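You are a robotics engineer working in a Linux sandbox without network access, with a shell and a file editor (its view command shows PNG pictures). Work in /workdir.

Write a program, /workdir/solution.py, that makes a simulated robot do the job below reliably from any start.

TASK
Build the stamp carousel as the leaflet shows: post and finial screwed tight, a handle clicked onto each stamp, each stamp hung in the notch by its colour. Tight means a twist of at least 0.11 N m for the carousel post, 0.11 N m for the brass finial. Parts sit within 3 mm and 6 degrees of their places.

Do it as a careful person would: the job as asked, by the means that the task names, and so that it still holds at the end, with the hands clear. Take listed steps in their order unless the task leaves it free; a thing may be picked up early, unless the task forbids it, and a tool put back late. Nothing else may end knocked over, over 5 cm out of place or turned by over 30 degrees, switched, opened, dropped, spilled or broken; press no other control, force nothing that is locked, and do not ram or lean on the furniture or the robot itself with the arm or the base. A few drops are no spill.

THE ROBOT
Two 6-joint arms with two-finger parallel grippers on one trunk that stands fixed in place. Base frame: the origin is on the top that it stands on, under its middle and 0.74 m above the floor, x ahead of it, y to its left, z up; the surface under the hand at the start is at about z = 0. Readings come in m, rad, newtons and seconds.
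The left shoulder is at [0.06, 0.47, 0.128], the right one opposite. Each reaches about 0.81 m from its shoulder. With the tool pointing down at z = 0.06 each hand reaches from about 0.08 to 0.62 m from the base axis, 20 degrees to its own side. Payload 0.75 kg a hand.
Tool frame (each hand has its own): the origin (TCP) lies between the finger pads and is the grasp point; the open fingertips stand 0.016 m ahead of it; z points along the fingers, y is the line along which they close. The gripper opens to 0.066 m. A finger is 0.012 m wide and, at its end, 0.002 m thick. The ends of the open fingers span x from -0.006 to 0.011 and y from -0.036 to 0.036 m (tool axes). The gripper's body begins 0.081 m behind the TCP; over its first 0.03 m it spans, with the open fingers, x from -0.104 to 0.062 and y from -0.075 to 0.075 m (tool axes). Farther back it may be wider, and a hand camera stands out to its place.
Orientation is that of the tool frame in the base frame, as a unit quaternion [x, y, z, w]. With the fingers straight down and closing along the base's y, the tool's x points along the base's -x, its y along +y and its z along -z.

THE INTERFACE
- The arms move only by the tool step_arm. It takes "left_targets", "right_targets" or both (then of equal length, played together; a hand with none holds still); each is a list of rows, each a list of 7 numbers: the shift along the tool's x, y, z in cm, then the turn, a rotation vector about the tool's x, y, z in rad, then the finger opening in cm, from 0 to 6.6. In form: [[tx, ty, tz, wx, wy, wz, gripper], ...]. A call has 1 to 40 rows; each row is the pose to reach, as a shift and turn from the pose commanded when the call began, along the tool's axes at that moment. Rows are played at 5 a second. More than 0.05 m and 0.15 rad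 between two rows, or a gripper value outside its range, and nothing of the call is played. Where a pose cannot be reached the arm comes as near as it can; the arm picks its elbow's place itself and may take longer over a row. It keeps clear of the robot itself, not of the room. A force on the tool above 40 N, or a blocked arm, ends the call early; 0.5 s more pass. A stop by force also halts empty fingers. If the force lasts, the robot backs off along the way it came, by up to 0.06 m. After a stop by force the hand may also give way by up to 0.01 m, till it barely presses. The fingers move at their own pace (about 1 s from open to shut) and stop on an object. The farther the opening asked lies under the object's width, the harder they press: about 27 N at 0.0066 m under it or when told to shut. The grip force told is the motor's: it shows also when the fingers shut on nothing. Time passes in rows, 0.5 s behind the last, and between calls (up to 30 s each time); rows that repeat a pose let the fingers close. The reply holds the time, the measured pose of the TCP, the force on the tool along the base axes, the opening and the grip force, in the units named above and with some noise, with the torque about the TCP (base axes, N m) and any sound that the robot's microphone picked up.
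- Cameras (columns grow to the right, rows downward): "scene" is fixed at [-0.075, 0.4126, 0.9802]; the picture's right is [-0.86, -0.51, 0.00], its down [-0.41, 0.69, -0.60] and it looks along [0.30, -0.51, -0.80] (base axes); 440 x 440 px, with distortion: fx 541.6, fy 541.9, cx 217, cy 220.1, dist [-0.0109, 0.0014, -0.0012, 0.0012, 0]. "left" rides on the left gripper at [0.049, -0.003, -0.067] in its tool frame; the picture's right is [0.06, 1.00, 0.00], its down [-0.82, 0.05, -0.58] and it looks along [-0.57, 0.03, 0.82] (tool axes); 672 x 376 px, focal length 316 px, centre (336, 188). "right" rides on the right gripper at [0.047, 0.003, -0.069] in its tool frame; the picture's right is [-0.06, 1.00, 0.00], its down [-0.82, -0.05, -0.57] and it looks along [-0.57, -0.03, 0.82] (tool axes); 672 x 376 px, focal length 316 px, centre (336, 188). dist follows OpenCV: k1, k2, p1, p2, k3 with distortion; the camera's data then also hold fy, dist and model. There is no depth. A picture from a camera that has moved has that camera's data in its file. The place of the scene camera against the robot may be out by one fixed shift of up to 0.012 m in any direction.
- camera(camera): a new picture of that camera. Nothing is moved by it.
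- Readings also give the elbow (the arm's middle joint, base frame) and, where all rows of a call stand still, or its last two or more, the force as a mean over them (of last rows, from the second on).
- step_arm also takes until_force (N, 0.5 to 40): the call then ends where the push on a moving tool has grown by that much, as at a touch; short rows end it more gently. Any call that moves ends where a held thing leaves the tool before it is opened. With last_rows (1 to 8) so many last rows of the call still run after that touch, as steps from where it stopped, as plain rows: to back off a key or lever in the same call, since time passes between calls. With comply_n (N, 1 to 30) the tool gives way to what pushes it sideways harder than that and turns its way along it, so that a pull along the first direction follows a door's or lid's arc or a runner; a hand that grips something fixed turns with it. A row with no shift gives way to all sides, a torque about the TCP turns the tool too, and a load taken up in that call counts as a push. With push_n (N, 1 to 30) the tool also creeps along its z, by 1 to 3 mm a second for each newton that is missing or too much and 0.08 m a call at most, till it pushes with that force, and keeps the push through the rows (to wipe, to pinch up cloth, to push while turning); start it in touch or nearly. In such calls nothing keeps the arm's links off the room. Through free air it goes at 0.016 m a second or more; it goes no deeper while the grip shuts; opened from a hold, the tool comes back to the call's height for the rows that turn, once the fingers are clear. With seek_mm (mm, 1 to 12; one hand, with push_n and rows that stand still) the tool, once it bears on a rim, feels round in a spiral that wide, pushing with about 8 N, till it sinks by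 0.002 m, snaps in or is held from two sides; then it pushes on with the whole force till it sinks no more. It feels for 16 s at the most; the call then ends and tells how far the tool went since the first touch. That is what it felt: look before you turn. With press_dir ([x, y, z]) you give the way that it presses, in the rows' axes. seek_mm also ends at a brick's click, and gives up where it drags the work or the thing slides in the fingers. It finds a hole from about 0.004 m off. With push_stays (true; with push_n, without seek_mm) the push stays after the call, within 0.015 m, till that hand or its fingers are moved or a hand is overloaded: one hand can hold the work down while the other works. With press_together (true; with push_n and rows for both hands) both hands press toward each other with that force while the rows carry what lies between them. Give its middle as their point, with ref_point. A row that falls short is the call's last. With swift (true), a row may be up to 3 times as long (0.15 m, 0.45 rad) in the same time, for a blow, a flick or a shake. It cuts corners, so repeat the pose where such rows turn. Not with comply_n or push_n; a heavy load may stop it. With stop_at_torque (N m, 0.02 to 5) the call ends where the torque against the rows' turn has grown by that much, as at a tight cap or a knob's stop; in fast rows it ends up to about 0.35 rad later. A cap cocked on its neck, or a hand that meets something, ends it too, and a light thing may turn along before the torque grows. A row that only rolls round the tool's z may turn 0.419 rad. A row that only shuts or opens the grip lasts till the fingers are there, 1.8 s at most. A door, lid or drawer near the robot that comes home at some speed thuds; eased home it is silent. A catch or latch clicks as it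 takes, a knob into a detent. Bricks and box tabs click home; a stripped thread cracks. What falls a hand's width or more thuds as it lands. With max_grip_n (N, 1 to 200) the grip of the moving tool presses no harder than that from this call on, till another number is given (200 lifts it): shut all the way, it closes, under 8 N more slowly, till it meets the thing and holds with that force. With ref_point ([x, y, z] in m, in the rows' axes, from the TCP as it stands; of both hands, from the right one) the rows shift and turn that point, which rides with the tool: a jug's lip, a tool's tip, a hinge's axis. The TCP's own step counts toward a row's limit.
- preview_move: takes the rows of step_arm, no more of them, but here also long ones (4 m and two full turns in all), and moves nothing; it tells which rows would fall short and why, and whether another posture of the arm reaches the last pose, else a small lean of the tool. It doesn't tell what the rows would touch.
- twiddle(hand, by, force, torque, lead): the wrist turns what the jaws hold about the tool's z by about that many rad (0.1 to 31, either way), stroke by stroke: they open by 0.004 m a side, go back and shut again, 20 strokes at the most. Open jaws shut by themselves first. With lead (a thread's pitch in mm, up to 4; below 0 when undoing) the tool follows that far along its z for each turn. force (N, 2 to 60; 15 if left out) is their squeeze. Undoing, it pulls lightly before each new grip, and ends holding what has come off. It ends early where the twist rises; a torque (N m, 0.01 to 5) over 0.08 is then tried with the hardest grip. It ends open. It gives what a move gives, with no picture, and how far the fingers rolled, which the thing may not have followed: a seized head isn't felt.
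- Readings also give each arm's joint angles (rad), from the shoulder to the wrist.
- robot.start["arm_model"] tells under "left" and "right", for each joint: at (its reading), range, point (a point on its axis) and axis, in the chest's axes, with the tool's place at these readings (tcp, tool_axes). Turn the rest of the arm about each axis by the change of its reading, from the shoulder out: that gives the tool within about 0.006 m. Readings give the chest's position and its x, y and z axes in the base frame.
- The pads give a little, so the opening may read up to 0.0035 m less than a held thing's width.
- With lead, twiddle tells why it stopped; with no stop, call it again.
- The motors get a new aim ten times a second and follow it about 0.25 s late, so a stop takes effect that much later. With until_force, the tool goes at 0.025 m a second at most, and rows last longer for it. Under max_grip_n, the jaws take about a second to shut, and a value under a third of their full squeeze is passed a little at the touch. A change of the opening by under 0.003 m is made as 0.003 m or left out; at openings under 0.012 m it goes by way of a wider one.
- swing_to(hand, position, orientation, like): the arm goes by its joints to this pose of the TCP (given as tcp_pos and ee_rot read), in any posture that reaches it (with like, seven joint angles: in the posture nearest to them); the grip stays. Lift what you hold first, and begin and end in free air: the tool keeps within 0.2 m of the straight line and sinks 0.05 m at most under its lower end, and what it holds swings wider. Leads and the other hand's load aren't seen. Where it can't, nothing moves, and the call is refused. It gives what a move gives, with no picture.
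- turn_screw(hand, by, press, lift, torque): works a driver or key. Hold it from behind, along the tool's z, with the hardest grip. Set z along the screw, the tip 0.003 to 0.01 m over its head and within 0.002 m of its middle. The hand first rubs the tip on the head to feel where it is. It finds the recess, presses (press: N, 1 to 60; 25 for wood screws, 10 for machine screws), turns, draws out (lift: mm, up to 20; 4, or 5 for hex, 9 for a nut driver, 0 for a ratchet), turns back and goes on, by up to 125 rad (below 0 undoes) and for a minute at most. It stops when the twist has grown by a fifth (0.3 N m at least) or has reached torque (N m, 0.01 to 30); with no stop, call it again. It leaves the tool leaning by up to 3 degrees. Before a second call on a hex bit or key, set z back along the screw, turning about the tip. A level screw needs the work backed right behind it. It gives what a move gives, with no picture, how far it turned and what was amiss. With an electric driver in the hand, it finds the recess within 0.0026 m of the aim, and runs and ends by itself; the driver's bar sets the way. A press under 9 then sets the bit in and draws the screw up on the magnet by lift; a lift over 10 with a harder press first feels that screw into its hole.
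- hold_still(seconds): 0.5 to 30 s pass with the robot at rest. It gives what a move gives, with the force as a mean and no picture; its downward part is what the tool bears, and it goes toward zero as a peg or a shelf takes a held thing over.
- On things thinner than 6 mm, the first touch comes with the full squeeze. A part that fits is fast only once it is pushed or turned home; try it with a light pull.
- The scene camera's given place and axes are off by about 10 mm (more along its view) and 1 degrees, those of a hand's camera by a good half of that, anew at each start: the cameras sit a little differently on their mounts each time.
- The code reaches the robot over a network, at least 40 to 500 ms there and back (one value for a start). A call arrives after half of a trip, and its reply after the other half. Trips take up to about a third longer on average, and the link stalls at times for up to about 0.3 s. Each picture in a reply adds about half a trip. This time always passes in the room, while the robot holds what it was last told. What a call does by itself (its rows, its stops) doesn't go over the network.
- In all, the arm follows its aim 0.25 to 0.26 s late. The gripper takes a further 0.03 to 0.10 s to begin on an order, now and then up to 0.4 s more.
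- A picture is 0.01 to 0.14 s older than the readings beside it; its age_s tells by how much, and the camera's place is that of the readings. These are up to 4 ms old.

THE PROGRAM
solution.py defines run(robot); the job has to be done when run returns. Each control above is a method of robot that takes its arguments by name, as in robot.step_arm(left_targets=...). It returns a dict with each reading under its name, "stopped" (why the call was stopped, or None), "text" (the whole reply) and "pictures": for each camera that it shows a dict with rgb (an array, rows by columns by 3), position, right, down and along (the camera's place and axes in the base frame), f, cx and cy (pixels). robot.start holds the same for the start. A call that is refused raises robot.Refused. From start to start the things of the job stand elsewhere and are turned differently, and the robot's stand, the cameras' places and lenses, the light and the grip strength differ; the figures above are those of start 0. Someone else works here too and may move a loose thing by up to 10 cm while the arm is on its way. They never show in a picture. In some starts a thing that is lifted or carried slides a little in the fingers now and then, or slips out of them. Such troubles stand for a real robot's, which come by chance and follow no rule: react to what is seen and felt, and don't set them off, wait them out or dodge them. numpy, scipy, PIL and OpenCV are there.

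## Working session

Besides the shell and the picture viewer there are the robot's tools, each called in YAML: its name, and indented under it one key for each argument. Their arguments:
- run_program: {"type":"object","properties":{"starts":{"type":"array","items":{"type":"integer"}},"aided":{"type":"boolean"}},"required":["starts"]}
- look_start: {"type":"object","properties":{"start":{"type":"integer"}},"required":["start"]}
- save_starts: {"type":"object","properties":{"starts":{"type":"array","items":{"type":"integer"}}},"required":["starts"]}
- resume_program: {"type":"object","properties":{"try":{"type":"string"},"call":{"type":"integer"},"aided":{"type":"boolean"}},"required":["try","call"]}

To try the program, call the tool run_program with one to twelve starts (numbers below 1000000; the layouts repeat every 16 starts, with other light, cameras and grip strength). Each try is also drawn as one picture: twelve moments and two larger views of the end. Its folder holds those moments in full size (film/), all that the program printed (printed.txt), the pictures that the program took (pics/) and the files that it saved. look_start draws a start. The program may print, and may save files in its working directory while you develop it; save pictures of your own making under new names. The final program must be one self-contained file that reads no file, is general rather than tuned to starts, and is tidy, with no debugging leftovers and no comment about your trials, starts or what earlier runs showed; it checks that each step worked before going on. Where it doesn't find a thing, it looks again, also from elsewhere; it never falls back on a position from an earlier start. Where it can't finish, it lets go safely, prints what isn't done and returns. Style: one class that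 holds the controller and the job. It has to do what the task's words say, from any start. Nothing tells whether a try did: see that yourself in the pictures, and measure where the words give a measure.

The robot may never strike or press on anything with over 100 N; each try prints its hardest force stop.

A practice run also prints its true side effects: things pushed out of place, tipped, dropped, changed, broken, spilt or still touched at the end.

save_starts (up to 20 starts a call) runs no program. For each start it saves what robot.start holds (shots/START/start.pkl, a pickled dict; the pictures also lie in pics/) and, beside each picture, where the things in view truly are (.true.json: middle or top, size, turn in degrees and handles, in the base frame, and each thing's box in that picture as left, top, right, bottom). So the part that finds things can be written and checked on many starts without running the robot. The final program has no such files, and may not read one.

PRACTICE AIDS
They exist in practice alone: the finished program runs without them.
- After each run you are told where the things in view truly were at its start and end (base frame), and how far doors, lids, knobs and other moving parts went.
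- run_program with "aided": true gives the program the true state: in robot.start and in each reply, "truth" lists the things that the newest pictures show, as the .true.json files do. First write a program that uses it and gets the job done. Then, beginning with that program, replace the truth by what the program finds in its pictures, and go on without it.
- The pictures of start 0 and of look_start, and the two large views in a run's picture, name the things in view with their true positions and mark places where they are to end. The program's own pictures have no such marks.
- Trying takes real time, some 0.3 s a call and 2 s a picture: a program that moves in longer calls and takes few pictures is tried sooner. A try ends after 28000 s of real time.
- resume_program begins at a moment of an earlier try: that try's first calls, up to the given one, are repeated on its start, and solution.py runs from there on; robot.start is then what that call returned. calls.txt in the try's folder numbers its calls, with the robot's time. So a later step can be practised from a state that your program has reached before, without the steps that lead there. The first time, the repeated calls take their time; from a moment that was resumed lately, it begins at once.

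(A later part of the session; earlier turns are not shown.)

```bash
cd /workdir; cat src/a_head.py src/b_arm.py src/c_parts.py src/d_vision.py
```

```text
"""Builds the stamp carousel: post, wheel and finial onto the foot, then a handle onto each stamp and the stamp into its notch.

All parts are turned bodies, so one outline fit finds them in the pictures of the hand cameras. The same fits calibrate the
arms and the cameras' mounts as the job goes on. Lengths are in metres and angles in radians unless a table says otherwise.
"""
from functools import lru_cache, partial
from types import SimpleNamespace as Record

import cv2
import numpy as np
from scipy.spatial.transform import Rotation

cv2.setNumThreads(1)
UP, FLAT = np.array([0., 0., 1.]), np.array([1., 1., 0.])
NOWHERE = -UP    # the place of a part that is not on the table


def mm(values, columns=None):
    values = np.array(values, float) / 1000
    return values.reshape(-1, columns) if columns else values


def norm(v):
    return np.linalg.norm(v, axis=-1)


def unit(v):
    v = np.asarray(v, float)
    return v / (norm(v)[..., None] + 1e-12)


def cross(a, b):
    return a[..., [1, 2, 0]] * b[..., [2, 0, 1]] - a[..., [2, 0, 1]] * b[..., [1, 2, 0]]


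def among(thing, things):
    return any(thing is other for other in things)


def level(angle):
    """The level unit vector with this heading."""
    return np.array([np.cos(angle), np.sin(angle), 0.])


def heading(v):
    return np.arctan2(v[1], v[0])


def across(axis):
    """Two unit vectors at right angles to the axis and to each other; the first is level."""
    first = unit(cross(UP, axis)) if abs(axis[2]) < .95 else unit(cross(np.array([0., 1., 0.]), axis))
    return np.array([first, cross(axis, first)])


def rotation(vector):
    return cv2.Rodrigues(np.asarray(vector, float))[0]


def rotvec(matrix):
    return Rotation.from_matrix(matrix).as_rotvec()


def turning(first, second):
    """The least rotation that takes the first direction to the second."""
    normal = cross(first, second)
    return rotation(unit(normal if norm(normal) > 1e-6 else across(first)[0]) * np.arctan2(norm(normal), first @ second))


def rot_y(angle):
    c, s = np.cos(angle), np.sin(angle)
    return np.array([[c, 0, s], [0, 1, 0], [-s, 0, c]])


def rot_z(angle):
    c, s = np.cos(angle), np.sin(angle)
    return np.array([[c, -s, 0], [s, c, 0], [0, 0, 1]])


def facing(yaw, lean=0.):
    """The tool pointing down, with its camera looking toward yaw and its fingers leaning that way."""
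    return rot_z(yaw) @ rot_y(np.pi - lean)


# ---------------------------------------------------------------------------------------------------------------- the arms

JOINTS = [0, 1, 3, 4, 5, 6]
UPPER_ARM, FOREARM, HAND = np.array([.06, 0, .30]), .30, .20
REACH = norm(UPPER_ARM) + FOREARM
SAG = np.radians([0, -.226, -.145, -1.28, -.615, 0])    # how far each joint trails its aim, per N m of the arm's weight
GIVE = np.radians([.16, .14, .16, .65, .38, .55])       # the same per N m of a load on the tool
OPEN = .066
INWARD, FOLDED = 1.32, 2.58    # how far an arm may swing toward the trunk, and fold its elbow, and stay clear of the robot
# Where the cameras look over the table from, and where the arms wait: x, y, z of the tool, then heading and lean in degrees.
SURVEY = {
    'left': [(.35, .25, .22, -20, -10), (.36, .07, .20, 30, -10), (.33, .08, .21, -15, 15), (.37, .14, .22, -70, -10),
             (.27, .09, .22, -120, -10), (.20, .24, .22, -100, -10), (.29, .28, .22, -150, -10)],
    'right': [(.36, -.25, .22, -80, -10), (.22, -.40, .22, -20, -10), (.31, -.36, .21, 10, 15), (.24, -.13, .22, -20, -10),
              (.33, -.14, .21, 10, 15), (.33, -.14, .22, 60, -10), (.27, -.10, .22, 120, -10), (.25, -.12, .22, -160, -10),
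              (.29, -.37, .22, 150, -10)]}
REST = {'left': (.30, .40, .24, -20, 0), 'right': (.30, -.42, .24, 10, 0)}


def forward(arm, q):
    """The tool's pose at these joint angles, with a point and the axis of each joint."""
    base = rot_z(q[0])
    elbow = arm.shoulder + base @ rot_y(q[1]) @ UPPER_ARM
    fore = base @ rot_y(q[1] + q[2])
    wrist = elbow + fore[:, 2] * FOREARM
    rolled = fore @ rot_z(q[3])
    tool = rolled @ rot_y(q[4]) @ rot_z(q[5])
    return Record(p=wrist + tool[:, 2] * HAND, R=tool, points=np.array([arm.shoulder, arm.shoulder, elbow, wrist, wrist, wrist]),
                  axes=np.array([UP, base[:, 1], base[:, 1], fore[:, 2], rolled[:, 1], tool[:, 2]]))


def inverse(arm, p, R):
    """The joint angles for tool poses, elbow up and wrist bent downward; not a number where there are none."""
    x, y, z = (p - R[..., 2] * HAND - arm.shoulder).T
    radial, upper = np.hypot(x, y), REACH - FOREARM
    span = np.hypot(radial, z)
    span = np.where((span > .1) & (span < REACH - .004), span, np.nan)
    slope, swing = np.arctan2(radial, z), np.arctan2(y, x)
    shoulder = slope - np.arccos((span ** 2 + upper ** 2 - FOREARM ** 2) / (2 * span * upper)) - np.arctan2(UPPER_ARM[0], UPPER_ARM[2])
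    fore = slope + np.arccos((span ** 2 + FOREARM ** 2 - upper ** 2) / (2 * span * FOREARM))
    c, s, cf, sf = np.cos(swing), np.sin(swing), np.cos(fore), np.sin(fore)
    M = (np.array([[cf * c, -s, sf * c], [cf * s, c, sf * s], [-sf, 0 * c, cf]]).T @ R).T
    wrist = np.arctan2(M[2, 1], M[2, 0]), np.arccos(np.clip(M[2, 2], -1, 1)), np.arctan2(M[1, 2], -M[0, 2])
    q = np.array([swing, shoulder, fore - shoulder, *wrist]).T
    readings = q - arm.cal[:6]
    return np.where(((readings > arm.limits[:, 0]) & (readings < arm.limits[:, 1])).all(-1, keepdims=True), q, np.nan)


def weight(chain):
    """The torque of the arm's own weight on each joint."""
    P = chain.points
    masses = np.array([.8, .7, .6])
    centres = np.array([(P[1] + P[2]) / 2, (P[2] + P[3]) / 2, P[3] + chain.R[:, 2] * .09])
    torque = np.zeros(6)
    for joint, link in ((1, 0), (2, 1), (3, 2), (4, 2)):
        moment = masses[link:] @ (centres[link:] - P[joint])
        torque[joint] = 9.81 * (moment[0] * chain.axes[joint, 1] - moment[1] * chain.axes[joint, 0])
    return torque


def slack(arm, q):
    """How far each joint trails its aim: the part due to weight, and the part due to friction (either way)."""
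    load = weight(forward(arm, q))
    return load * SAG, np.radians([.13, .143 + .126 * abs(load[1]), .38, .115, .17, .1])


def bend(arm, load):
    """True joint angles minus their readings under this load, as calibrated."""
    return arm.cal[:6] + load * arm.cal[[12, 12, 13, 14, 14, 14]]


def true_chain(arm, q):
    return forward(arm, q + bend(arm, weight(forward(arm, q))))


def solve(arm, p, R):
    """The joint readings at which the tool truly has this pose, or None."""
    q = inverse(arm, p, R)
    return None if np.isnan(q[0]) else q - bend(arm, weight(forward(arm, q)))


def subdivide(arm, path, shift, turn):
    """The path after its first posture, with postures put in so that the tool's steps stay within these bounds."""
    steps = []
    for first, last in zip(path, path[1:]):
        chains = [forward(arm, q) for q in np.linspace(first, last, 9 if abs(last - first).max() > .15 else 2)]
        need = max(max(norm(a.p - b.p) / shift, norm(rotvec(a.R.T @ b.R)) / turn) for a, b in zip(chains, chains[1:]))
        steps += list(np.linspace(first, last, int(need * (len(chains) - 1)) + 2)[1:])
    return steps


def station(arm, pose, twist=0.):
    yaw, lean = np.radians(pose[3:])
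    return solve(arm, np.array(pose[:3]), facing(yaw + twist, lean))


def tool_pose(reply, hand):
    return np.array(reply[hand + '_tcp_pos']), Rotation.from_quat(reply[hand + '_ee_rot']).as_matrix()


def camera_pose(picture):
    axes = np.array([picture['right'], picture['down'], picture['along']]).T
    return np.array(picture['position']), Rotation.from_matrix(axes).as_matrix()


# --------------------------------------------------------------------------------------------------------------- the parts

# Hue in degrees, chroma and brightness of each material, as: none below, full from, full up to, none above.
PAINT = {'red': ((-10, -3, 13, 19), (.12, .3, 9, 9), (40, 80, 999, 999)),
         'yellow': ((46, 52, 64, 74), (.16, .4, 9, 9), (70, 140, 999, 999)),
         'green': ((85, 105, 145, 160), (.25, .4, 9, 9), (25, 50, 999, 999)),
         'blue': ((190, 203, 232, 245), (.12, .3, 9, 9), (30, 60, 999, 999)),
         'purple': ((-105, -92, -55, -42), (.1, .28, 9, 9), (30, 60, 999, 999)),
         'pink': ((-62, -45, 12, 26), (.0, .06, .75, .95), (30, 60, 999, 999)),
         'brass': ((32, 39, 57, 66), (.45, .8, 9, 9), (20, 40, 999, 999)),
         'beech': ((29, 36, 58, 66), (.14, .26, .95, 1.2), (60, 110, 999, 999)),
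         'walnut': ((10, 17, 29, 35), (.18, .36, 1.2, 1.5), (12, 25, 180, 230)),
         'black': ((-120, -100, 70, 95), (-1, 0, .32, .45), (-1, 0, 115, 210))}
COLOURS = ('red', 'yellow', 'green', 'blue', 'purple', 'pink')    # the leaflet's order, anticlockwise round the wheel
BOARD_TOP, BLOCK_TOP = .010, .0197
# Heights above the table at which a part meets the pin that it goes onto, comes to rest on it, and ends when it is home.
FITS = {'post': mm([38, 31.2, 26]), 'wheel': mm([132, 96, 96]), 'finial': mm([132, 126.5, 120]), 'handle': mm([29, 20.7, 19.7])}
PITCH = {'post': .00125, 'finial': .001}
DOT = mm([34.3, 0, 6])                     # where the middle of a colour dot lies on the wheel
NOTCH = mm([59, 0, 66.8])                  # where the handle of a hung stamp stands, from the foot's middle
HOVER = .008                               # how far above that it slides in
SPIRAL = np.array([0 * UP] * 2 + [level(angle) for angle in np.radians([0, 120, 240, 60, 180, 300])])    # where a fit is tried


def part(paint, profile, solids, core, rests, grasp, width):
    """Lengths in mm, angles in degrees.
    profile: radius and height of its outline; solids: radius, bottom and top of the cylinders that stand for it;
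    core: radius and height of its thickest piece; rests: height of the core and tilt in the ways that it may come to rest;
    grasp: the height at which it is taken from above, from the side, and where on the pads (x, and back from the tips);
    width: least and most opening when held."""
    solids = mm(solids, 3)
    ring = np.array([level(a) for a in np.arange(6) * np.pi / 3])
    cuts = [(r, z) for r, low, high in solids if r > .004 for z in np.linspace(low, high, int((high - low) / .016) + 3)[1:-1]]
    rims = [r * level(a) + UP * z for r, low, high in solids for z in (low, high) for a in np.linspace(0, 6.28, 4 + int(r / .004))[1:]]
    return Record(paint=paint, profile=mm(profile, 2), solids=solids, core=mm(core), grasp=mm(grasp), width=mm(width),
                  rests=[(z / 1000, np.radians(tilt)) for z, tilt in rests], rims=np.array(rims),
                  inside=np.concatenate([ring * r * .7 + UP * z for r, z in cuts]),
                  outside=np.concatenate([ring * (r * 1.15 + .005) + UP * z for r, z in cuts]))


PARTS = {
    'foot': part('black', [0, 0, 60, 0, 60, 6, 58, 7.5, 15.5, 15, 12, 26, 4, 26, 4, 37, 3, 38, 0, 38],
                 [60, 0, 8, 38, 8, 13, 14, 13, 26, 4, 26, 38], (45, 9), [(9, 0)], (33.5, 33.5, 3, 5), (3.5, 10)),
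    'post': part('brass', [0, 0, 12, 0, 12, 14, 9, 14, 9, 66, 13, 66, 13, 70, 5, 70, 5, 93, 4, 94, 3, 94, 3, 105, 2, 106, 0, 106],
                 [12, 0, 14, 9, 14, 66, 13, 66, 70, 4.5, 70, 106], (11, 50), [(50, 0), (12.5, 89)], (51, 42, 1, 6), (16, 25)),
    'wheel': part('beech', [0, 0, 75.3, 0, 75.3, 8, 15, 8, 15, 24, 0, 24],
                  [75, 0, 8, 15, 8, 24], (55, 6), [(6, 0)], (17, 17, 2.5, 6), (25, 31)),
    'finial': part('brass', [0, 0, 12.4, 0, 12.4, 11.5, 10.8, 18, 6.7, 23, 1.5, 27, 0, 27],
                   [12.4, 0, 18, 7, 18, 27], (12.4, 11), [(11, 0), (12.4, 90)], (9, 8, 1.5, 5.5), (20, 26)),
    'handle': part('walnut', [0, 0, 10, 0, 10, 11, 4.5, 16, 4.5, 35.2, 11.8, 35.2, 12.5, 39.6, 12.5, 46.8, 10.1, 52, 4.3, 56, 0, 56],
                   [10, 0, 13, 4.5, 13, 35, 12.5, 35, 54], (12.5, 44),
                   [(44, 0), (54, 0), (63.7, 0), (12.5, 86), (22.5, 86), (12.5, 100), (22.5, 72)], (43.2, 43.2, 3, 6.5), (17, 27)),
    **{colour: part(colour, [0, 0, 16.7, 0, 16.7, 2, 18, 2, 18, 19, 17, 19.7, 0, 19.7], [18, 0, 19.7, 3.5, 19.7, 29], (18, 12),
                    [(12, 0), (22, 0), (18, 90)], (11.5, 11, 3, 7), (31, 37)) for colour in COLOURS},
    'hub': Record(paint='beech', profile=mm([0, 6, 15, 6, 15, 24, 0, 24], 2), solids=mm([15, 6, 24], 3), core=mm([15, 6])),
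    **{colour + ' dot': Record(paint=colour, profile=mm([0, -.01, 8, -.01, 8, 0, 0, 0], 2), solids=[], core=mm([8, 0])) for colour in COLOURS}}


def ramp(x, knots):
    return np.clip(np.minimum((x - knots[0]) / (knots[1] - knots[0]), (knots[3] - x) / (knots[3] - knots[2] + 1e-6)), 0, 1)


def tint(rgb):
    """The colour apart from its brightness, as a complex number."""
    logs = np.log(rgb.astype(np.float32) + 6)
    return logs[..., 0] - (logs[..., 1] + logs[..., 2]) / 2 + .866j * (logs[..., 1] - logs[..., 2])


def shades(rgb):
    """Hue in degrees, chroma and brightness."""
    colour = tint(rgb)
    return np.angle(colour, deg=True), abs(colour), np.maximum(np.maximum(rgb[..., 0], rgb[..., 1]), rgb[..., 2]).astype(np.float32)


def likeness(paint, rgb, leeway=0):
    """How well these pixels fit a material, from 0 to 1. Dark ones, which take on the hue of what lies near, are given leeway."""
    hues, chromas, values = PAINT[paint]
    hue, chroma, value = shades(rgb)
    middle = (hues[1] + hues[2]) / 2
    off = (hue - middle + 180) % 360 - 180
    by_hue = ramp(middle + off - np.sign(off) * np.minimum(abs(off), leeway * ramp(value, (-1, 0, 100, 170))), hues)
    if paint == 'black':
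        by_hue = np.maximum(by_hue, np.clip(2 - chroma / .06, 0, 1))
    return by_hue * ramp(chroma, chromas) * ramp(value, values)


def bare(arm, rgb):
    """Whether these pixels show the mat, by its tint in this arm's camera."""
    change = (tint(rgb) - arm.mat) * np.exp(-2.1j)
    return (change.real > -.065) & (abs(change) < .2)


def solids_of(things):
    """Rows of base point, axis, radius and length."""
    rows = [(*(thing.o + thing.a * low), *thing.a, r, high - low) for thing in things for r, low, high in PARTS[thing.kind].solids]
    return np.array(rows).reshape(-1, 8)


def core_of(thing):
    return thing.o + thing.a * PARTS[thing.kind].core[1]


def top_of(thing):
    return thing.o[2] + (PARTS[thing.kind].rims @ turning(UP, thing.a)[2]).max()


def notch_of(colour):
    return rot_z(COLOURS.index(colour) * np.pi / 3) @ NOTCH


def upright(thing):
    return thing.a[2] > .97


def solid_distance(points, solids):
    """The distance of each point from the nearest of these cylinders."""
    if not len(solids):
        return np.full(len(points), 1.)
    base, axis, radius, length = solids[:, :3], solids[:, 3:6], solids[:, 6], solids[:, 7]
    along = points @ axis.T - (base * axis).sum(1)
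    squared = (points ** 2).sum(1)[:, None] - 2 * points @ base.T + (base ** 2).sum(1)
    out, over = np.sqrt(np.maximum(squared - along ** 2, 0)) - radius, abs(along - length / 2) - length / 2
    return np.where((out > 0) & (over > 0), np.hypot(out, over), np.maximum(out, over)).min(1)
< truncated lines 312-319 >
...1):
    """Whether one of these cylinders stands between each point and the eye."""
    base, axis, radius, length = solids[:, :3], solids[:, 3:6], solids[:, 6] + margin, solids[:, 7]
    sight = eye - points
    along, rate = points @ axis.T - (base * axis).sum(1), sight @ axis.T + 1e-12
    a = (sight ** 2).sum(1)[:, None] - rate ** 2 + 1e-12
    b = (points * sight).sum(1)[:, None] - sight @ base.T - along * rate
    c = (points ** 2).sum(1)[:, None] - 2 * points @ base.T + (base ** 2).sum(1) - along ** 2 - radius ** 2
    root = np.sqrt(np.maximum(b * b - a * c, 0))
    bottom, top = -along / rate, (length - along) / rate
    enter = np.maximum(np.maximum((-b - root) / a, np.minimum(bottom, top)), .02)
    return (enter < np.minimum(np.minimum((-b + root) / a, np.maximum(bottom, top)), 1)).any(1)


# ------------------------------------------------------------------------------------------------------------ the pictures

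# One finger in the tool's axes, y counted from its pad: the corners that bound what it hides, and three of its sharp edges.
FINGER_HULL = mm([7, 0, 16, 0, 0, 16, 8.6, 2.2, 14.5, 15.5, 18, -20.7, 22, 24, -27, 28, 32, -50, 0, 45, -52, -29, 7, -55, -20, 5, -34], 3)
FINGER_EDGES = [(mm([15.41, 17.93, -20.7]), mm([8.56, 2.16, 14.24]), 20), (mm([7.04, -.07, 15.56]), mm([.53, -.13, 15.5]), 5),
                (mm([-2.43, .1, 13.11]), mm([-19.86, 4.99, -34.27]), 20)]
# How far the calibration may be from nought: joint offsets, the camera's shift and turn, and the joints' give under weight.
CAL_SPREAD = np.r_[np.radians([1.2, 1.2, 1.2, 2, 2, 2]), mm([7, 7, 7]), np.radians([.6, .6, .6, .1, .2, .4])]
AREA = np.array([[-.02, -.62], [.70, .36]])    # where the job's things are looked for


def project(view, points):
    local = (points - view.eye) @ view.R
    return local[..., :2] / np.maximum(local[..., 2:], 1e-3) * view.f + view.centre


def sight(view, pixels):
    return np.c_[(pixels - view.centre) / view.f, np.ones(len(pixels))] @ view.R.T


def sample(image, pixels, border=cv2.BORDER_REPLICATE):
    flat = pixels.reshape(-1, 2)
    padded = np.zeros((len(flat) // 256 + 1, 256, 2), np.float32)
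    padded.reshape(-1, 2)[:len(flat)] = np.clip(flat, -9999, 9999)
    values = cv2.remap(image, padded, None, cv2.INTER_LINEAR, borderMode=border)
    return values.reshape(-1, *image.shape[2:])[:len(flat)].reshape(pixels.shape[:-1] + image.shape[2:])


def in_view(view, pixels):
    return sample(view.free, pixels, cv2.BORDER_CONSTANT) > 250


def mount(arm):
    """The camera's place and axes in the tool's frame."""
    return arm.camera[0] + arm.cal[6:9], rotation(arm.cal[9:12]) @ arm.camera[1]


def place_camera(view):
    view.chain = forward(view.arm, view.q + bend(view.arm, view.load))
    shift, turn = mount(view.arm)
    view.eye, view.R = view.chain.p + view.chain.R @ shift, view.chain.R @ turn


def mask_fingers(view):
    free = np.full(view.image.shape[:2], 255, np.uint8)
    for side in (1, -1):
        corners = (FINGER_HULL + [0, view.width / 2, 0]) * [1, side, 1]
        hull = cv2.convexHull(project(view, view.chain.p + corners @ view.chain.R.T).astype(np.int32))
        cv2.fillConvexPoly(free, hull, 0)
    view.free = cv2.erode(free, np.ones((7, 7), np.uint8), borderValue=0)


def outline(profile, origin, axis, eye, step):
    """Points on the visible outline of a turned body, about step apart, with their outward normals."""
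    r, z = profile.T
    height = (eye - origin) @ axis
    toward = eye - origin - height * axis
    distance = norm(toward) + 1e-9
    frame = np.array([toward / distance, cross(axis, toward / distance), axis])
    dr, dz = np.diff(r), np.diff(z)
    length = np.hypot(dr, dz)
    out, up = dz / length, -dr / length
    limit = np.arccos(np.clip((out * r[:-1] - up * (height - z[:-1])) / (np.maximum(out, 1e-9) * distance), -1, 1))
    rows = []
    for i in range(len(length)):
        if 0 < limit[i] < np.pi:
            count = max(1, round(length[i] / step))
            rows += [(i + (k + .5) / count, limit[i], 0) for k in range(count)]
        if i and dr[i - 1] * dz[i] > dz[i - 1] * dr[i]:
            count = round(abs(limit[i] - limit[i - 1]) * r[i] / step)
            rows += [(i, limit[i - 1] + (limit[i] - limit[i - 1]) * (k + .5) / count, 1) for k in range(count)]
    rows = np.array(rows).reshape(-1, 3)
    index, angle, on_rim = np.r_[rows, rows * [1, -1, 1]].T
    i, c, s, knots = index.astype(int), np.cos(angle), np.sin(angle), np.arange(len(r))
    points = np.c_[c * np.interp(index, knots, r), s * np.interp(index, knots, r), np.interp(index, knots, z)]
    rays = unit([distance, 0, height] - points)
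    normals = np.c_[out[i] * c, out[i] * s, up[i]]
    rim = unit(cross(rays, np.c_[-s, c, 0 * c]))
    rim *= np.sign((rim * (normals + np.c_[out[i - 1] * c, out[i - 1] * s, up[i - 1]])).sum(1))[:, None]
    normals = np.where(on_rim[:, None] > 0, rim, normals)
    probes = (points + normals * .0003)[:, None] + rays[:, None] * np.geomspace(.002, np.hypot(z[-1], 2 * r.max()), 18)[:, None]
    seen = ~(np.hypot(probes[..., 0], probes[..., 1]) < np.interp(probes[..., 2], z, r, left=-1, right=-1)).any(1)
    return origin + points[seen] @ frame, normals[seen] @ frame


def edges(view, pixels, normals, paint, reach):
    """The offset along each normal at which the material ends, the edge's contrast, and the likeness just inside it."""
    steps = np.arange(-reach - 3, reach + 3.1, .5)
    line = pixels[:, None] + normals[:, None] * steps[:, None]
    aside = (normals[:, ::-1] * [.9, -.9])[:, None]
    rgb = sample(view.image, np.array([line - aside, line, line + aside])).astype(np.float32).mean(0)
    like, tone = likeness(paint, rgb, 22), np.sqrt(rgb)
    jump = tone[:, 3:-9] - tone[:, 9:-3]
    contrast = norm(jump - .5 * jump.mean(-1, keepdims=True))
    inner, outer = (like[:, :-12] + like[:, 2:-10]) / 2, (like[:, 10:-2] + like[:, 12:]) / 2
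    merit = contrast ** .75 * (.3 + inner) * (1.3 - outer) * np.exp(-.5 * (steps[6:-6] / (reach + 1)) ** 2)
    rows, best = np.arange(len(pixels)), merit.argmax(1)
    window = rgb[rows[:, None], best[:, None] + np.arange(13)]
    levels = (window * unit(window[:, :3].mean(1) - window[:, -3:].mean(1))[:, None]).sum(2)
    slope = levels[:, :-2] - levels[:, 2:]
    slope = np.maximum(slope - .4 * slope.max(1, keepdims=True), 0) + 1e-6
    offsets = steps[6:-6][best] + slope @ np.arange(-2.5, 2.6, .5) / slope.sum(1)
    return offsets, contrast[rows, best], likeness(paint, window[:, [0, 2]]).mean(1)


def edge_slopes(view, points, normals, pivot):
    """How each point moves along its normal in the picture as its body shifts and turns about the pivot."""
    local = (points - view.eye) @ view.R
    gradient = np.c_[normals, -(normals * local[:, :2]).sum(1) / local[:, 2]] * (view.f / local[:, 2:]) @ view.R.T
    return np.c_[gradient, cross(points - pivot, gradient)]


def trace(view, piece, pivot, reach, solids):
    """Holds a part's outline against a picture. None if too little of it shows."""
    model, centre = PARTS[piece.kind], core_of(piece)
    depth = (centre - view.eye) @ view.R[:, 2]
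    if depth < .05 or norm(centre - view.eye) > .55 or (abs(project(view, centre) - view.centre) > view.centre + 120).any():
        return None
    points, normals = outline(model.profile, piece.o, piece.a, view.eye, max(3 * depth / view.f, model.core[0] / 14))
    pixels = project(view, points)
    shown = in_view(view, pixels) & ~hidden(points, view.eye, solids)
    if shown.sum() < max(10, .2 * len(shown)):
        return None
    points, pixels, normals = points[shown], pixels[shown], unit((normals[shown] @ view.R)[:, :2])
    offsets, contrast, inner = edges(view, pixels, normals, model.paint, reach)
    sharp = ramp(contrast, (.2, .6, 99, 99)) * ramp(abs(offsets), (-1, 0, 1, 2.2))
    return Record(slopes=edge_slopes(view, points, normals, pivot), offsets=offsets, shown=shown.mean(), size=model.core[0] / depth * view.f,
                  trust=ramp(contrast, (.15, .5, 99, 99)) * (.3 + .7 * inner), sharp=sharp * ramp(contrast, (-1, 1.5, 99, 99)),
                  score=sharp.mean() * (.4 + .6 * ramp(inner.mean(), (.1, .6, 9, 9))))


def normal_equations(slopes, offsets, trust, scale):
    weights = trust / (1 + (offsets / scale) ** 2)
    return slopes.T @ (slopes * weights[:, None]), slopes.T @ (offsets * weights)


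def shifted(piece, pivot, step):
    turn = rotation(step[3:])
    return Record(kind=piece.kind, o=pivot + step[:3] + turn @ (piece.o - pivot), a=turn @ piece.a)


def fit(views, pieces, spread, solids, reaches=(6, 4, 2, 2)):
    """Fits a part, and the pieces that move with it, to their outlines in these pictures.
    spread: how far it may shift along, and turn about, the base's axes; solids: what may hide it."""
    prior = np.diag(np.asarray(spread, float) ** -2) if np.ndim(spread) == 1 else np.linalg.inv(spread)
    moved, traces = np.zeros(6), []
    for reach in reaches:
        pivot = core_of(pieces[0])
        traces = [t for piece in pieces for blinds in [np.r_[solids, solids_of(other for other in pieces if other is not piece)]]
                  for t in (trace(view, piece, pivot, reach, blinds) for view in views) if t]
        if not traces:
            return None
        slopes, offsets, trust = (np.concatenate([getattr(t, name) for t in traces]) for name in ('slopes', 'offsets', 'trust'))
        step = np.zeros(6)
        for scale in (.6 * reach, .35 * reach, .25 * reach):
            matrix, pull = normal_equations(slopes, offsets - slopes @ step, trust * .3, scale)
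            step += np.linalg.solve(matrix + prior, pull - prior @ (moved + step))
        pieces, moved = [shifted(piece, pivot, step) for piece in pieces], moved + step
    return Record(**vars(pieces[0]), pieces=pieces, information=matrix, pull=prior @ moved, moved=moved, size=traces[0].size,
                  score=np.average([t.score for t in traces], weights=[t.shown * t.size for t in traces]), shown=sum(t.shown for t in traces),
                  sharp=np.concatenate([t.sharp for t in traces]))


def plain(found, least=.55):
    """Whether a fit shows its part beyond doubt."""
    return bool(found and found.score > least and found.shown > .4)


def fit_wheel(view, wheel, spread, solids):
    """Fits the wheel by its hub and its colour dots, which also tell how it is turned. None if they don't show."""
    hub, frame = Record(kind='hub', o=wheel.o, a=wheel.a), turning(UP, wheel.a)
    ring = np.array([wheel.o + frame @ rot_z(angle) @ DOT for angle in np.arange(72) * np.pi / 36])
    pixels = project(view, ring)
    rgb, shown = sample(view.image, pixels), in_view(view, pixels) & ~hidden(ring, view.eye, np.r_[solids, solids_of([hub])])
    votes = sum(np.roll(likeness(colour, rgb) * shown, -12 * k) for k, colour in enumerate(COLOURS))
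    votes = sum(np.roll(votes, k) * (3 - abs(k)) for k in range(-2, 3)) / 9
    dots = [Record(kind=colour + ' dot', o=ring[(votes.argmax() + 12 * k) % 72], a=wheel.a) for k, colour in enumerate(COLOURS)]
    found = votes.max() > .8 and fit([view], [hub] + dots, spread, solids, (14, 8, 5, 3, 2))
    if found:
        found.kind, found.yaw = 'wheel', heading(found.pieces[1].o - found.o)
    return found or None


def guesses(views, kind, rests, count):
    """Poses at which the colours in these pictures suggest such a part, the likeliest first."""
    model = PARTS[kind]
    maps, centres, axes = [], [], []
    for view in views:
        free = (view.free[::2, ::2] > 0).astype(np.float32)
        like = likeness(model.paint, cv2.GaussianBlur(view.image, (3, 3), 0)[::2, ::2]) * free
        maps.append(np.dstack([like, free]))
        blurred = cv2.GaussianBlur(like, (0, 0), .25 * model.core[0] * view.f / max(1.15 * view.eye[2], .1))
        rows, columns = np.nonzero((blurred == cv2.dilate(blurred, np.ones((7, 7)))) & (blurred > .25))
        best = np.argsort(-blurred[rows, columns])[:30]
        for ray in sight(view, 2. * np.c_[columns[best], rows[best]]):
            for height, tilt in rests:
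                centre = view.eye + ray * (height - view.eye[2]) / min(ray[2], -1e-3)
                if norm(centre - view.eye) < .5 and (centre[:2] > AREA[0]).all() and (centre[:2] < AREA[1]).all():
                    for yaw in np.arange(16 if tilt else 1) * np.pi / 8:
                        centres.append(centre)
                        axes.append(level(yaw) * np.sin(tilt) + UP * np.cos(tilt))

    def merit(centres, axes):
        side = unit(cross(axes + [1e-3, 0, 0], UP))
        frames, origins, shares = np.stack([side, cross(axes, side), axes], 1), centres - axes * model.core[1], []
        for probes in (model.inside, model.outside):
            points, sums = origins[:, None] + probes @ frames, np.zeros((len(origins), 2))
            for view, colours in zip(views, maps):
                near = (norm(centres - view.eye) < .5) & (abs(project(view, centres) - view.centre) < view.centre + 30).all(1)
                sums[near] += sample(colours, project(view, points[near]) / 2, cv2.BORDER_CONSTANT).mean(1)
            shares.append(sums[:, 0] / (sums[:, 1] + .1 * np.sqrt(len(views))))
        return shares[0] - .6 * shares[1]

    if not centres:
        return []
    centres, axes = np.array(centres), np.array(axes)
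    order = np.argsort(-merit(centres, axes))
    cells = np.c_[centres[order] / model.core[0], axes[order] * 1.5].round()
    order = order[np.sort(np.unique(cells, axis=0, return_index=True)[1])[:count]]
    centres, axes, rows = centres[order], axes[order], np.arange(len(order))
    for step in max(model.profile[-1, 1], 2 * model.core[0]) * np.array([.2, .12, .07, .035]):
        trials = centres[:, None] + step * np.array([0 * UP] + [level(a + step * 999) for a in np.arange(8) * np.pi / 4])
        merits = merit(trials.reshape(-1, 3), axes.repeat(9, 0)).reshape(-1, 9)
        centres, best = trials[rows, merits.argmax(1)], merits.max(1)
    return [Record(kind=kind, o=centres[i] - axes[i] * model.core[1], a=axes[i]) for i in np.argsort(-best) if best[i] > .12]


def deepest_shade(views, block):
    """The chroma of the most colourful patches of a block, which tells red from pink however the light bleaches their tops."""
    first, second = across(block.a)
    rim = np.array([.016 * (np.cos(a) * first + np.sin(a) * second) + z * block.a for a in np.arange(24) * np.pi / 12 for z in (.006, .013)])
    pixels = [project(view, block.o + rim) for view in views]
    hue, chroma, _ = shades(np.concatenate([sample(view.image, p)[in_view(view, p)] for view, p in zip(views, pixels)]))
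    return np.percentile(np.r_[chroma[abs(hue + 10) < 26], 0], 90)


def overlap(first, second):
    """Whether two parts would claim the same room."""
    inner = first.o + np.outer(np.linspace(.25, .75, 5) * PARTS[first.kind].profile[-1, 1], first.a)
    return solid_distance(inner, solids_of([second])).min() < .002
```

```bash
cd /workdir; cat src/e_world.py src/f_class.py src/g_see.py
```

```text
# ---------------------------------------------------------------------------------------------------------------- the room

LEAFLET_LEAN = np.radians(30)
BOARD_HALF = mm([80, 57.5, 5])
BOARD_PEGS = mm([(x, y, 5) for x in (-55, 0, 55) for y in (-30, 30)])
CLUTTER_TOP = .03
CELL = .003
CELLS = np.stack(np.meshgrid(np.arange(*AREA[:, 0], CELL), np.arange(*AREA[:, 1], CELL), 0.), -1)[:, :, 0]


def cell_of(points):
    return (points[..., :2] - AREA[0]) / CELL


# Cylinders that stand for the trunk and the arms' bases.
ROBOT = np.array([(0, 0, 0, *UP, .08, .6)] + [(.06, y, 0, *UP, r, h) for y in (-.47, .47) for r, h in ((.115, .03), (.07, .19))])
# Cuts through a finger: z, least and most x, inner and outer y from the pad, and the room to be left round it.
FINGER_CUTS = mm([16, 0, 7, 0, 2, 0, 10, -3, 9, 0, 4.5, 0, 3, -6, 10.5, 1, 8, 0, -5, -9, 12, 1.5, 11, .5, -13, -12, 14, 2, 15, 1,
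                  -21, -15, 15.5, 3, 18, 1.5, -33, -20, 19, 4, 23, 2, -45, -25, 23, 5, 27, 3, -58, -29, 26, 5, 29, 4], 6)
# Balls that fill the rest of the hand: rail, camera, bracket and wrist.
HAND_BALLS = mm([(x, y, z, 14) for x, z in ((-13, -82), (13, -82), (-23, -98), (23, -98)) for y in range(-66, 67, 22)]
                + [(x, y, z, 14) for x, z in ((36, -70), (52, -68), (53, -88)) for y in (-9, 9)]
                + [(x, y, z, 18) for x in (-54, -80, -106) for y in (-14, 14) for z in (-106, -126)]
                + [(0, 0, z, 42) for z in range(-120, -221, -25)])


@lru_cache(None)
def hand_balls(opening_mm):
    fingers = [(x, side * (opening_mm / 2000 + y), z, room) for z, low, high, inner, outer, room in FINGER_CUTS
               for side in (1, -1) for x, y in ((low, inner), (high, inner), (low, outer), ((low + high) / 2, outer), (high, outer))]
    return np.r_[fingers, HAND_BALLS]


def hold_of(kind, lean=0., skew=0., shallow=0.):
    """How a part sits in the hand, as its origin and axis in the tool's frame. The hand leans from that axis about the line of
    the pads, and is skewed about its own z."""
    top, side, x, back = PARTS[kind].grasp
    axis = rot_z(skew) @ rot_y(-lean) @ -UP
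    height, x = (top, x) if abs(lean) < .3 else (side, .003)
    return Record(kind=kind, o=[x, 0, .016 - back + shallow] - axis * height, a=axis, lean=lean, skew=skew,
                  price=1.2 * bool(shallow) + 4 * abs(skew))


def in_room(hold, chain):
    return Record(kind=hold.kind, o=chain.p + chain.R @ hold.o, a=chain.R @ hold.a)


def block_of(handle, colour):
    return Record(kind=colour, o=handle.o - handle.a * BLOCK_TOP, a=handle.a)


def bring(hold, origin, axis, R):
    """The tool's pose, turned the least from R, that has what it holds at this place."""
    R = turning(R @ hold.a, axis) @ R
    return origin - R @ hold.o, R


def upward(R):
    """The steepest way up between the pads."""
    return unit(UP - R[2, 1] * R[:, 1])


def strain(q, R):
    """How awkward and inexact these postures are."""
    return (5 * np.maximum(.75 - q[:, 2], 0) + 3 * np.maximum(q[:, 2] - 2.4, 0) + .15 * q[:, 3] ** 2 + 6 * np.maximum(.7 - q[:, 4], 0)
            + 1.2 * (1 + R[:, 2, 2]) + 3 * R[:, 2, 1] ** 2)

class Trouble(Exception):
    """A step did not go as planned and has to be tried again."""


class Carousel:
    """The controller and the job."""

    def __init__(self, robot):
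        self.robot = robot
        self.left, self.right = self.arms = [self.new_arm(hand, index) for index, hand in enumerate(('left', 'right'))]
        self.read(robot.start)
        for arm in self.arms:
            arm.aim = arm.q + slack(arm, arm.q)[0]
        self.parts = [Record(kind=kind, o=NOWHERE, a=UP, known=False, spot=None, seat=None, block=None, done=False)
                      for kind in ('foot', 'post', 'wheel', 'finial') + COLOURS + ('handle',) * 6]
        self.foot, self.post, self.wheel, self.finial = self.parts[:4]
        self.blocks, self.handles = self.parts[4:10], self.parts[10:]
        self.anchor, self.wheel_yaw = self.foot, 0.    # the part by which the carousel is followed; the heading of the red notch
        self.foot.seat, self.foot.done, self.site = np.zeros(3), True, None    # site: where the foot is to be moved to
        self.views, self.spots, self.doubts, self.leaflets, self.boards = [], [], [], [], []
        self.clutter, self.unknown = np.ones(CELLS.shape[:2], np.float32), np.zeros(CELLS.shape[:2], np.float32)
        self.least_gap, self.whim, self.reviews, self.shaken = .0015, 0 * UP, 0, False

    @property
    def things(self):
        """The parts whose places are known."""
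        return [thing for thing in self.parts if thing.known]

    def new_arm(self, hand, index):
        start = self.robot.start
        model, picture = start['arm_model'][hand], start['pictures'][hand]
        (p, R), (eye, axes) = tool_pose(start, hand), camera_pose(picture)
        limits = np.array(model['range'])[JOINTS] * [[1], [1], [1], [.7], [1], [1]] + [.04, -.04]
        limits[0], limits[2, 1] = (-INWARD, 2) if hand == 'left' else (-2, INWARD), FOLDED
        return Record(name=hand, index=index, shoulder=np.add(model['point'][1], start['chest position']), limits=limits,
                      signs=np.array([-1, 1, 1, -1, 1, -1] if hand == 'left' else [1] * 6),
                      camera=(R.T @ (eye - p), R.T @ axes), cal=np.zeros(15), cal_prior=(np.zeros(15), np.diag(CAL_SPREAD ** -2)),
                      side=np.zeros(6), opening=OPEN, held=None, parked=False)

    def read(self, reply):
        self.reply = reply
        for arm in self.arms:
            arm.q = np.array(reply[arm.name + '_joint angles'])[JOINTS] * arm.signs
            chain = forward(arm, arm.q)
            jacobian = cross(chain.axes, chain.p - chain.points).T
            miss = tool_pose(reply, arm.name)[0] - chain.p
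            arm.q = arm.q + np.clip(jacobian.T @ np.linalg.solve(jacobian @ jacobian.T + .01 * np.eye(3), miss), -5e-4, 5e-4)
            arm.width = reply[arm.name + '_grip_width']

    # ---- seeing

    def snap(self, arm):
        picture = self.robot.camera(camera=arm.name)['pictures'][arm.name]
        view = Record(arm=arm, q=arm.q, load=weight(forward(arm, arm.q)), width=arm.width, image=np.ascontiguousarray(picture['rgb']),
                      f=picture['f'], centre=np.array([picture['cx'], picture['cy']]) - .5, sightings={})
        place_camera(view)
        mask_fingers(view)
        return view

    def fit_fingers(self, arm, views):
        """Tells how the camera sits on its mount from where the open fingers show in its pictures."""
        backdrop = np.sort([view.image for view in views], axis=0)[-2]
        gradient = [cv2.Sobel(np.sqrt(cv2.GaussianBlur(backdrop[..., 1].astype(np.float32), (0, 0), 3)), -1, *d) for d in ((1, 0), (0, 1))]
        view = Record(image=backdrop, f=views[0].f, centre=views[0].centre)
        view.eye, view.R = mount(arm)
        points, normals = [], []
        for side in (1, -1):
            for first, last, count in FINGER_EDGES:
                points.append((np.linspace(first, last, count) + [0, views[0].width / 2, 0]) * [1, side, 1])
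                along = unit(np.diff(project(view, points[-1][[0, -1]]), axis=0)[0])
                normals += [side * np.array([-along[1], along[0]])] * count
        points, normals = np.concatenate(points), np.array(normals)
        shifts = np.stack(np.meshgrid(*[np.arange(-.02, .0201, .0016)] * 3), -1).reshape(-1, 3)
        pixels = project(view, points - shifts[:, None])
        merit = sum(sample(g, pixels, cv2.BORDER_CONSTANT) * n for g, n in zip(gradient, normals.T)).mean(1)
        arm.cal[6:9] = shifts[merit.argmax()]
        prior = np.diag(CAL_SPREAD[6:12] ** -2)
        for reach in (8, 5, 3, 2, 2):
            view.eye, view.R = mount(arm)
            pixels = project(view, points)
            offsets, contrast, _ = edges(view, pixels, normals, 'black', reach)
            trust = ramp(contrast, (.5, 1.5, 99, 99)) * (abs(pixels - view.centre) < view.centre - 4).all(1)
            matrix, pull = normal_equations(-edge_slopes(view, points, normals, view.eye), offsets, trust, .5 * reach)
            arm.cal[6:12] += np.linalg.solve(matrix + prior, pull - prior @ arm.cal[6:12])
        mean, information = arm.cal_prior
        mean[6:12] = arm.cal[6:12]
        information[6:12, 6:12] = np.linalg.inv(np.linalg.inv(matrix + prior) + np.diag([.0003] * 3 + [.002] * 3) ** 2)
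        for view in views:
            place_camera(view)
            mask_fingers(view)

    def others(self, *things):
        return solids_of([thing for thing in self.things if not among(thing, things)])

    def put(self, thing, origin, axis=UP):
        """Notes that a thing has come to rest at a new place."""
        thing.o, thing.a, thing.known = np.array(origin), np.array(axis), True
        spread, model = np.array([.03, .03, .004, .15, .15, .15]), PARTS[thing.kind]
        core = core_of(thing)
        supports = (0, BOARD_TOP, BLOCK_TOP) if upright(thing) and thing.kind == 'handle' else (0, BOARD_TOP)
        support = min(supports if thing.seat is None else thing.seat[2:], key=lambda z: abs(core[2] - z - model.core[int(upright(thing))]))
        height = support + model.core[int(upright(thing))]
        if upright(thing) and abs(core[2] - height) < .005:
            thing.o, thing.a = core * FLAT + UP * support, UP
            spread[2:] = .0002 + support / 50, .002, .002, .002
        elif thing.kind == 'handle' and abs(core[2] - height) < .0035:
            thing.o, spread[2] = thing.o + UP * (height - core[2]), .0005
        thing.spot = Record(index=len(self.spots), core=core_of(thing), a=thing.a, first=(core_of(thing), thing.a), spread=spread)
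        self.spots.append(thing.spot)
        self.follow()
        return thing

    def seat(self, thing, offset):
        """Notes that a part sits on the carousel, this far from the foot's middle."""
        thing.seat = offset
        if thing is self.wheel:
            self.anchor = self.put(thing, self.foot.o * FLAT + offset)
        self.follow()

    def forget(self, thing):
        """Notes that a thing has to be looked for. Till then the arms keep clear of where it was."""
        thing.known, thing.spot = False, None
        if thing is not self.anchor:
            thing.seat = None
        self.follow()

    def follow(self):
        """Keeps the fitted parts with what they are fitted to."""
        for thing in self.parts:
            if thing.seat is not None and thing is not self.anchor:
                thing.o, thing.a = self.anchor.o * FLAT + rot_z(self.wheel_yaw) @ thing.seat, UP
                thing.known, thing.spot = self.anchor.known, None
            if thing.block:
                thing.block.o, thing.block.a = thing.o - thing.a * BLOCK_TOP, thing.a
                thing.block.known, thing.block.spot = thing.known, None

    def missing(self):
        """The parts that have to be looked for."""
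        fitted = [handle.block for handle in self.handles]
        return [thing for thing in self.parts if not thing.known and (thing.seat is None or thing is self.anchor) and not among(thing, fitted)]

    def note(self, view, thing, found):
        """Keeps a fit, in the camera's axes, as a measurement for the calibration."""
        covariance = np.linalg.inv(found.information + np.diag([400.] * 3 + [4.] * 3))
        offset, ray = covariance @ found.pull, core_of(found) - view.eye
        covariance[:3, :3] += np.eye(3) * (.0016 * norm(ray)) ** 2 + np.outer(ray, ray) * (.7 / found.size) ** 2
        covariance[3:, 3:] += np.eye(3) * .03 ** 2
        to_camera = np.kron(np.eye(2), view.R.T)
        whiten = np.linalg.cholesky(np.linalg.inv(to_camera @ covariance @ to_camera.T)).T
        view.sightings[thing.spot.index] = (ray @ view.R, found.a @ view.R, to_camera @ offset, whiten)

    def adjust(self, scales=(3,)):
        """Fits the calibration of both arms and the places of all things to every measurement so far."""
        size = 30 + 6 * len(self.spots)
        for scale in scales:
            matrix, pull = np.zeros((size, size)), np.zeros(size)
            for arm in self.arms:
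                block = slice(15 * arm.index, 15 * arm.index + 15)
                matrix[block, block], pull[block] = arm.cal_prior[1], arm.cal_prior[1] @ (arm.cal_prior[0] - arm.cal)
            for spot in self.spots:
                block = slice(30 + 6 * spot.index, 36 + 6 * spot.index)
                matrix[block, block] = np.diag(spot.spread ** -2)
                pull[block] = np.r_[spot.first[0] - spot.core, cross(spot.a, spot.first[1])] / spot.spread ** 2
            for view in self.views:
                chain, to_camera = view.chain, np.kron(np.eye(2), view.R.T)
                for index, (core, axis, offset, whiten) in view.sightings.items():
                    spot = self.spots[index]
                    error = whiten @ (np.r_[(spot.core - view.eye) @ view.R - core, cross(axis, spot.a @ view.R)] - offset)
                    joints = np.c_[cross(chain.axes, spot.core - chain.points), chain.axes]
                    loaded = joints * view.load[:, None]
                    motion = np.r_[joints, np.c_[chain.R.T, np.zeros((3, 3))], np.c_[cross(chain.R.T, spot.core - view.eye), chain.R.T],
                                   [loaded[1], loaded[2], loaded[3] + loaded[4]]]
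                    slopes = whiten @ to_camera @ np.c_[-motion.T, np.eye(6)]
                    where = np.r_[15 * view.arm.index + np.arange(15), 30 + 6 * index + np.arange(6)]
                    trust = 1 / (1 + error @ error / scale ** 2)
                    matrix[np.ix_(where, where)] += trust * slopes.T @ slopes
                    pull[where] -= trust * slopes.T @ error
            step = np.linalg.solve(matrix, pull)
            for arm in self.arms:
                arm.cal = arm.cal + step[15 * arm.index:15 * arm.index + 15]
            for spot, change in zip(self.spots, step[30:].reshape(-1, 6)):
                spot.core, spot.a = spot.core + change[:3], rotation(change[3:]) @ spot.a
            for view in self.views:
                place_camera(view)
        for thing in self.things:
            if thing.spot:
                thing.a = thing.spot.a
                thing.o = thing.spot.core - thing.a * PARTS[thing.kind].core[1]
        self.follow()

    def refit(self, view, thing, leeway=.003, reaches=(5, 3, 2)):
        """The thing as this one picture shows it, or None. How the wheel is turned is noted on the way."""
        spread = [leeway, leeway, leeway / 3] + [.01 + leeway * 2 if upright(thing) else .05] * 3
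        solids = np.r_[self.others(thing, thing.block), solids_of(in_room(hold, view.chain) for hold in self.load(view.arm))]
        if thing.kind != 'wheel':
            clicked = thing.block and thing.block.done
            return fit([view], [thing, block_of(thing, thing.block.kind)] if clicked else [thing], spread, solids, reaches)
        found = fit_wheel(view, thing, spread[:5] + [.3], solids)
        if plain(found, .7):
            self.wheel_yaw = found.yaw
            self.follow()
        return found

    def measure_all(self, views, leeway, reaches):
        for view in views:
            view.sightings = {}
            for thing in self.things:
                found = thing.spot and self.refit(view, thing, leeway, reaches)
                if plain(found):
                    self.note(view, thing, found)
        self.adjust((12, 6, 3, 3))

    def search(self, kind, views, rests, leeway=.002, tries=10):
        """Parts of this kind that the pictures show and that are not known yet, the surest first."""
        tried, found, solids = [], [], self.others()
        for guess in guesses(views, kind, rests, 5 * tries):
            core = core_of(guess)
            if any(norm(core - c) < .6 * PARTS[kind].core[0] and guess.a @ a > .85 for c, a in tried):
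                continue
            if any(overlap(guess, thing) for thing in self.things + [f for f in found if f.score > .75]) \
                    or any(box_distance(core[None], leaflet)[0] < 0 for leaflet in self.leaflets):
                continue
            near = sorted((view for view in views if in_view(view, project(view, core))), key=lambda view: norm(view.eye - core))[:6]
            tried.append((core, guess.a))
            reach = round(max(7, PARTS[kind].core[0] * 350))
            spread = [.01, .01, leeway] + [leeway * 5 if upright(guess) else .2] * 3
            result = fit(near, [guess], spread, solids, (reach, reach // 2 + 2, 4, 2, 2))
            if result and result.score > .5 and result.shown > .55 and abs(result.moved[2]) < .003 + 2 * leeway \
                    and abs(result.a[2] - guess.a[2]) < .3:
                result.merit = result.score - .15 / result.shown - .1 * (not upright(result))
                if kind not in ('red', 'pink') or (deepest_shade(near, result) > .8) == (kind == 'red'):
                    found.append(result)
            if len(tried) >= tries:
                break
        kept = []
        for result in sorted(found, key=lambda f: -f.merit):
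            if not any(overlap(result, other) or overlap(other, result) for other in kept + self.things):
                kept.append(result)
        return kept

    def calibrate(self, views):
        """The first calibration: parts that exist only once, found in each picture on its own, tie the pictures together."""
        for arm in self.arms:
            self.fit_fingers(arm, [view for view in views if view.arm is arm])
        for thing in [self.foot, self.wheel, self.post] + self.blocks[:5]:
            seen = [(view, found) for view in views
                    for found in self.search(thing.kind, [view], PARTS[thing.kind].rests[:1], .006, 3) if found.score > .6]
            groups = [[(view, other) for view, other in seen if norm(other.o - found.o) < .05] for _, found in seen]
            group = max(groups, key=lambda group: sum(found.score - .55 for _, found in group), default=[])
            if len(group) > 1:
                self.put(thing, np.mean([found.o for _, found in group], axis=0) * FLAT)
                for view, found in group:
                    self.note(view, thing, found)
        self.views += views
        self.adjust((50, 20, 10, 5, 3))
        self.measure_all(views, .005, (8, 5, 3, 2))

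    def find(self, kind, views):
        """Adds the parts of a kind that are missing, as far as the pictures show them."""
        rests = PARTS[kind].rests if kind != self.anchor.kind else [(self.anchor.seat[2] + PARTS[kind].core[1], 0)]
        for rests, least in ((rests, .5),) if kind == 'handle' else ((rests[:1], .7), (rests, .55)):
            wanted = [thing for thing in self.missing() if thing.kind == kind]
            results = self.search(kind, views, rests, tries=6 + 10 * len(wanted)) if wanted else []
            for thing, found in zip(wanted, sorted((found for found in results if found.score > least), key=self.doubted)):
                self.put(thing, found.o, found.a)

    def doubted(self, thing):
        """Whether this is taken for a handle at a place where a close look has shown none."""
        return thing.kind == 'handle' and any(norm(core_of(thing) - place) < .01 for place in self.doubts)

    def take_stock(self, views):
        for kind in ('foot', 'wheel', 'post') + COLOURS + ('finial', 'handle'):
            self.find(kind, views)
        for handle in self.handles:
            for block in self.blocks:
                if handle.spot and block.spot and norm(core_of(block_of(handle, block.kind)) - core_of(block)) < .01:
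                    handle.block = block
        self.follow()
```

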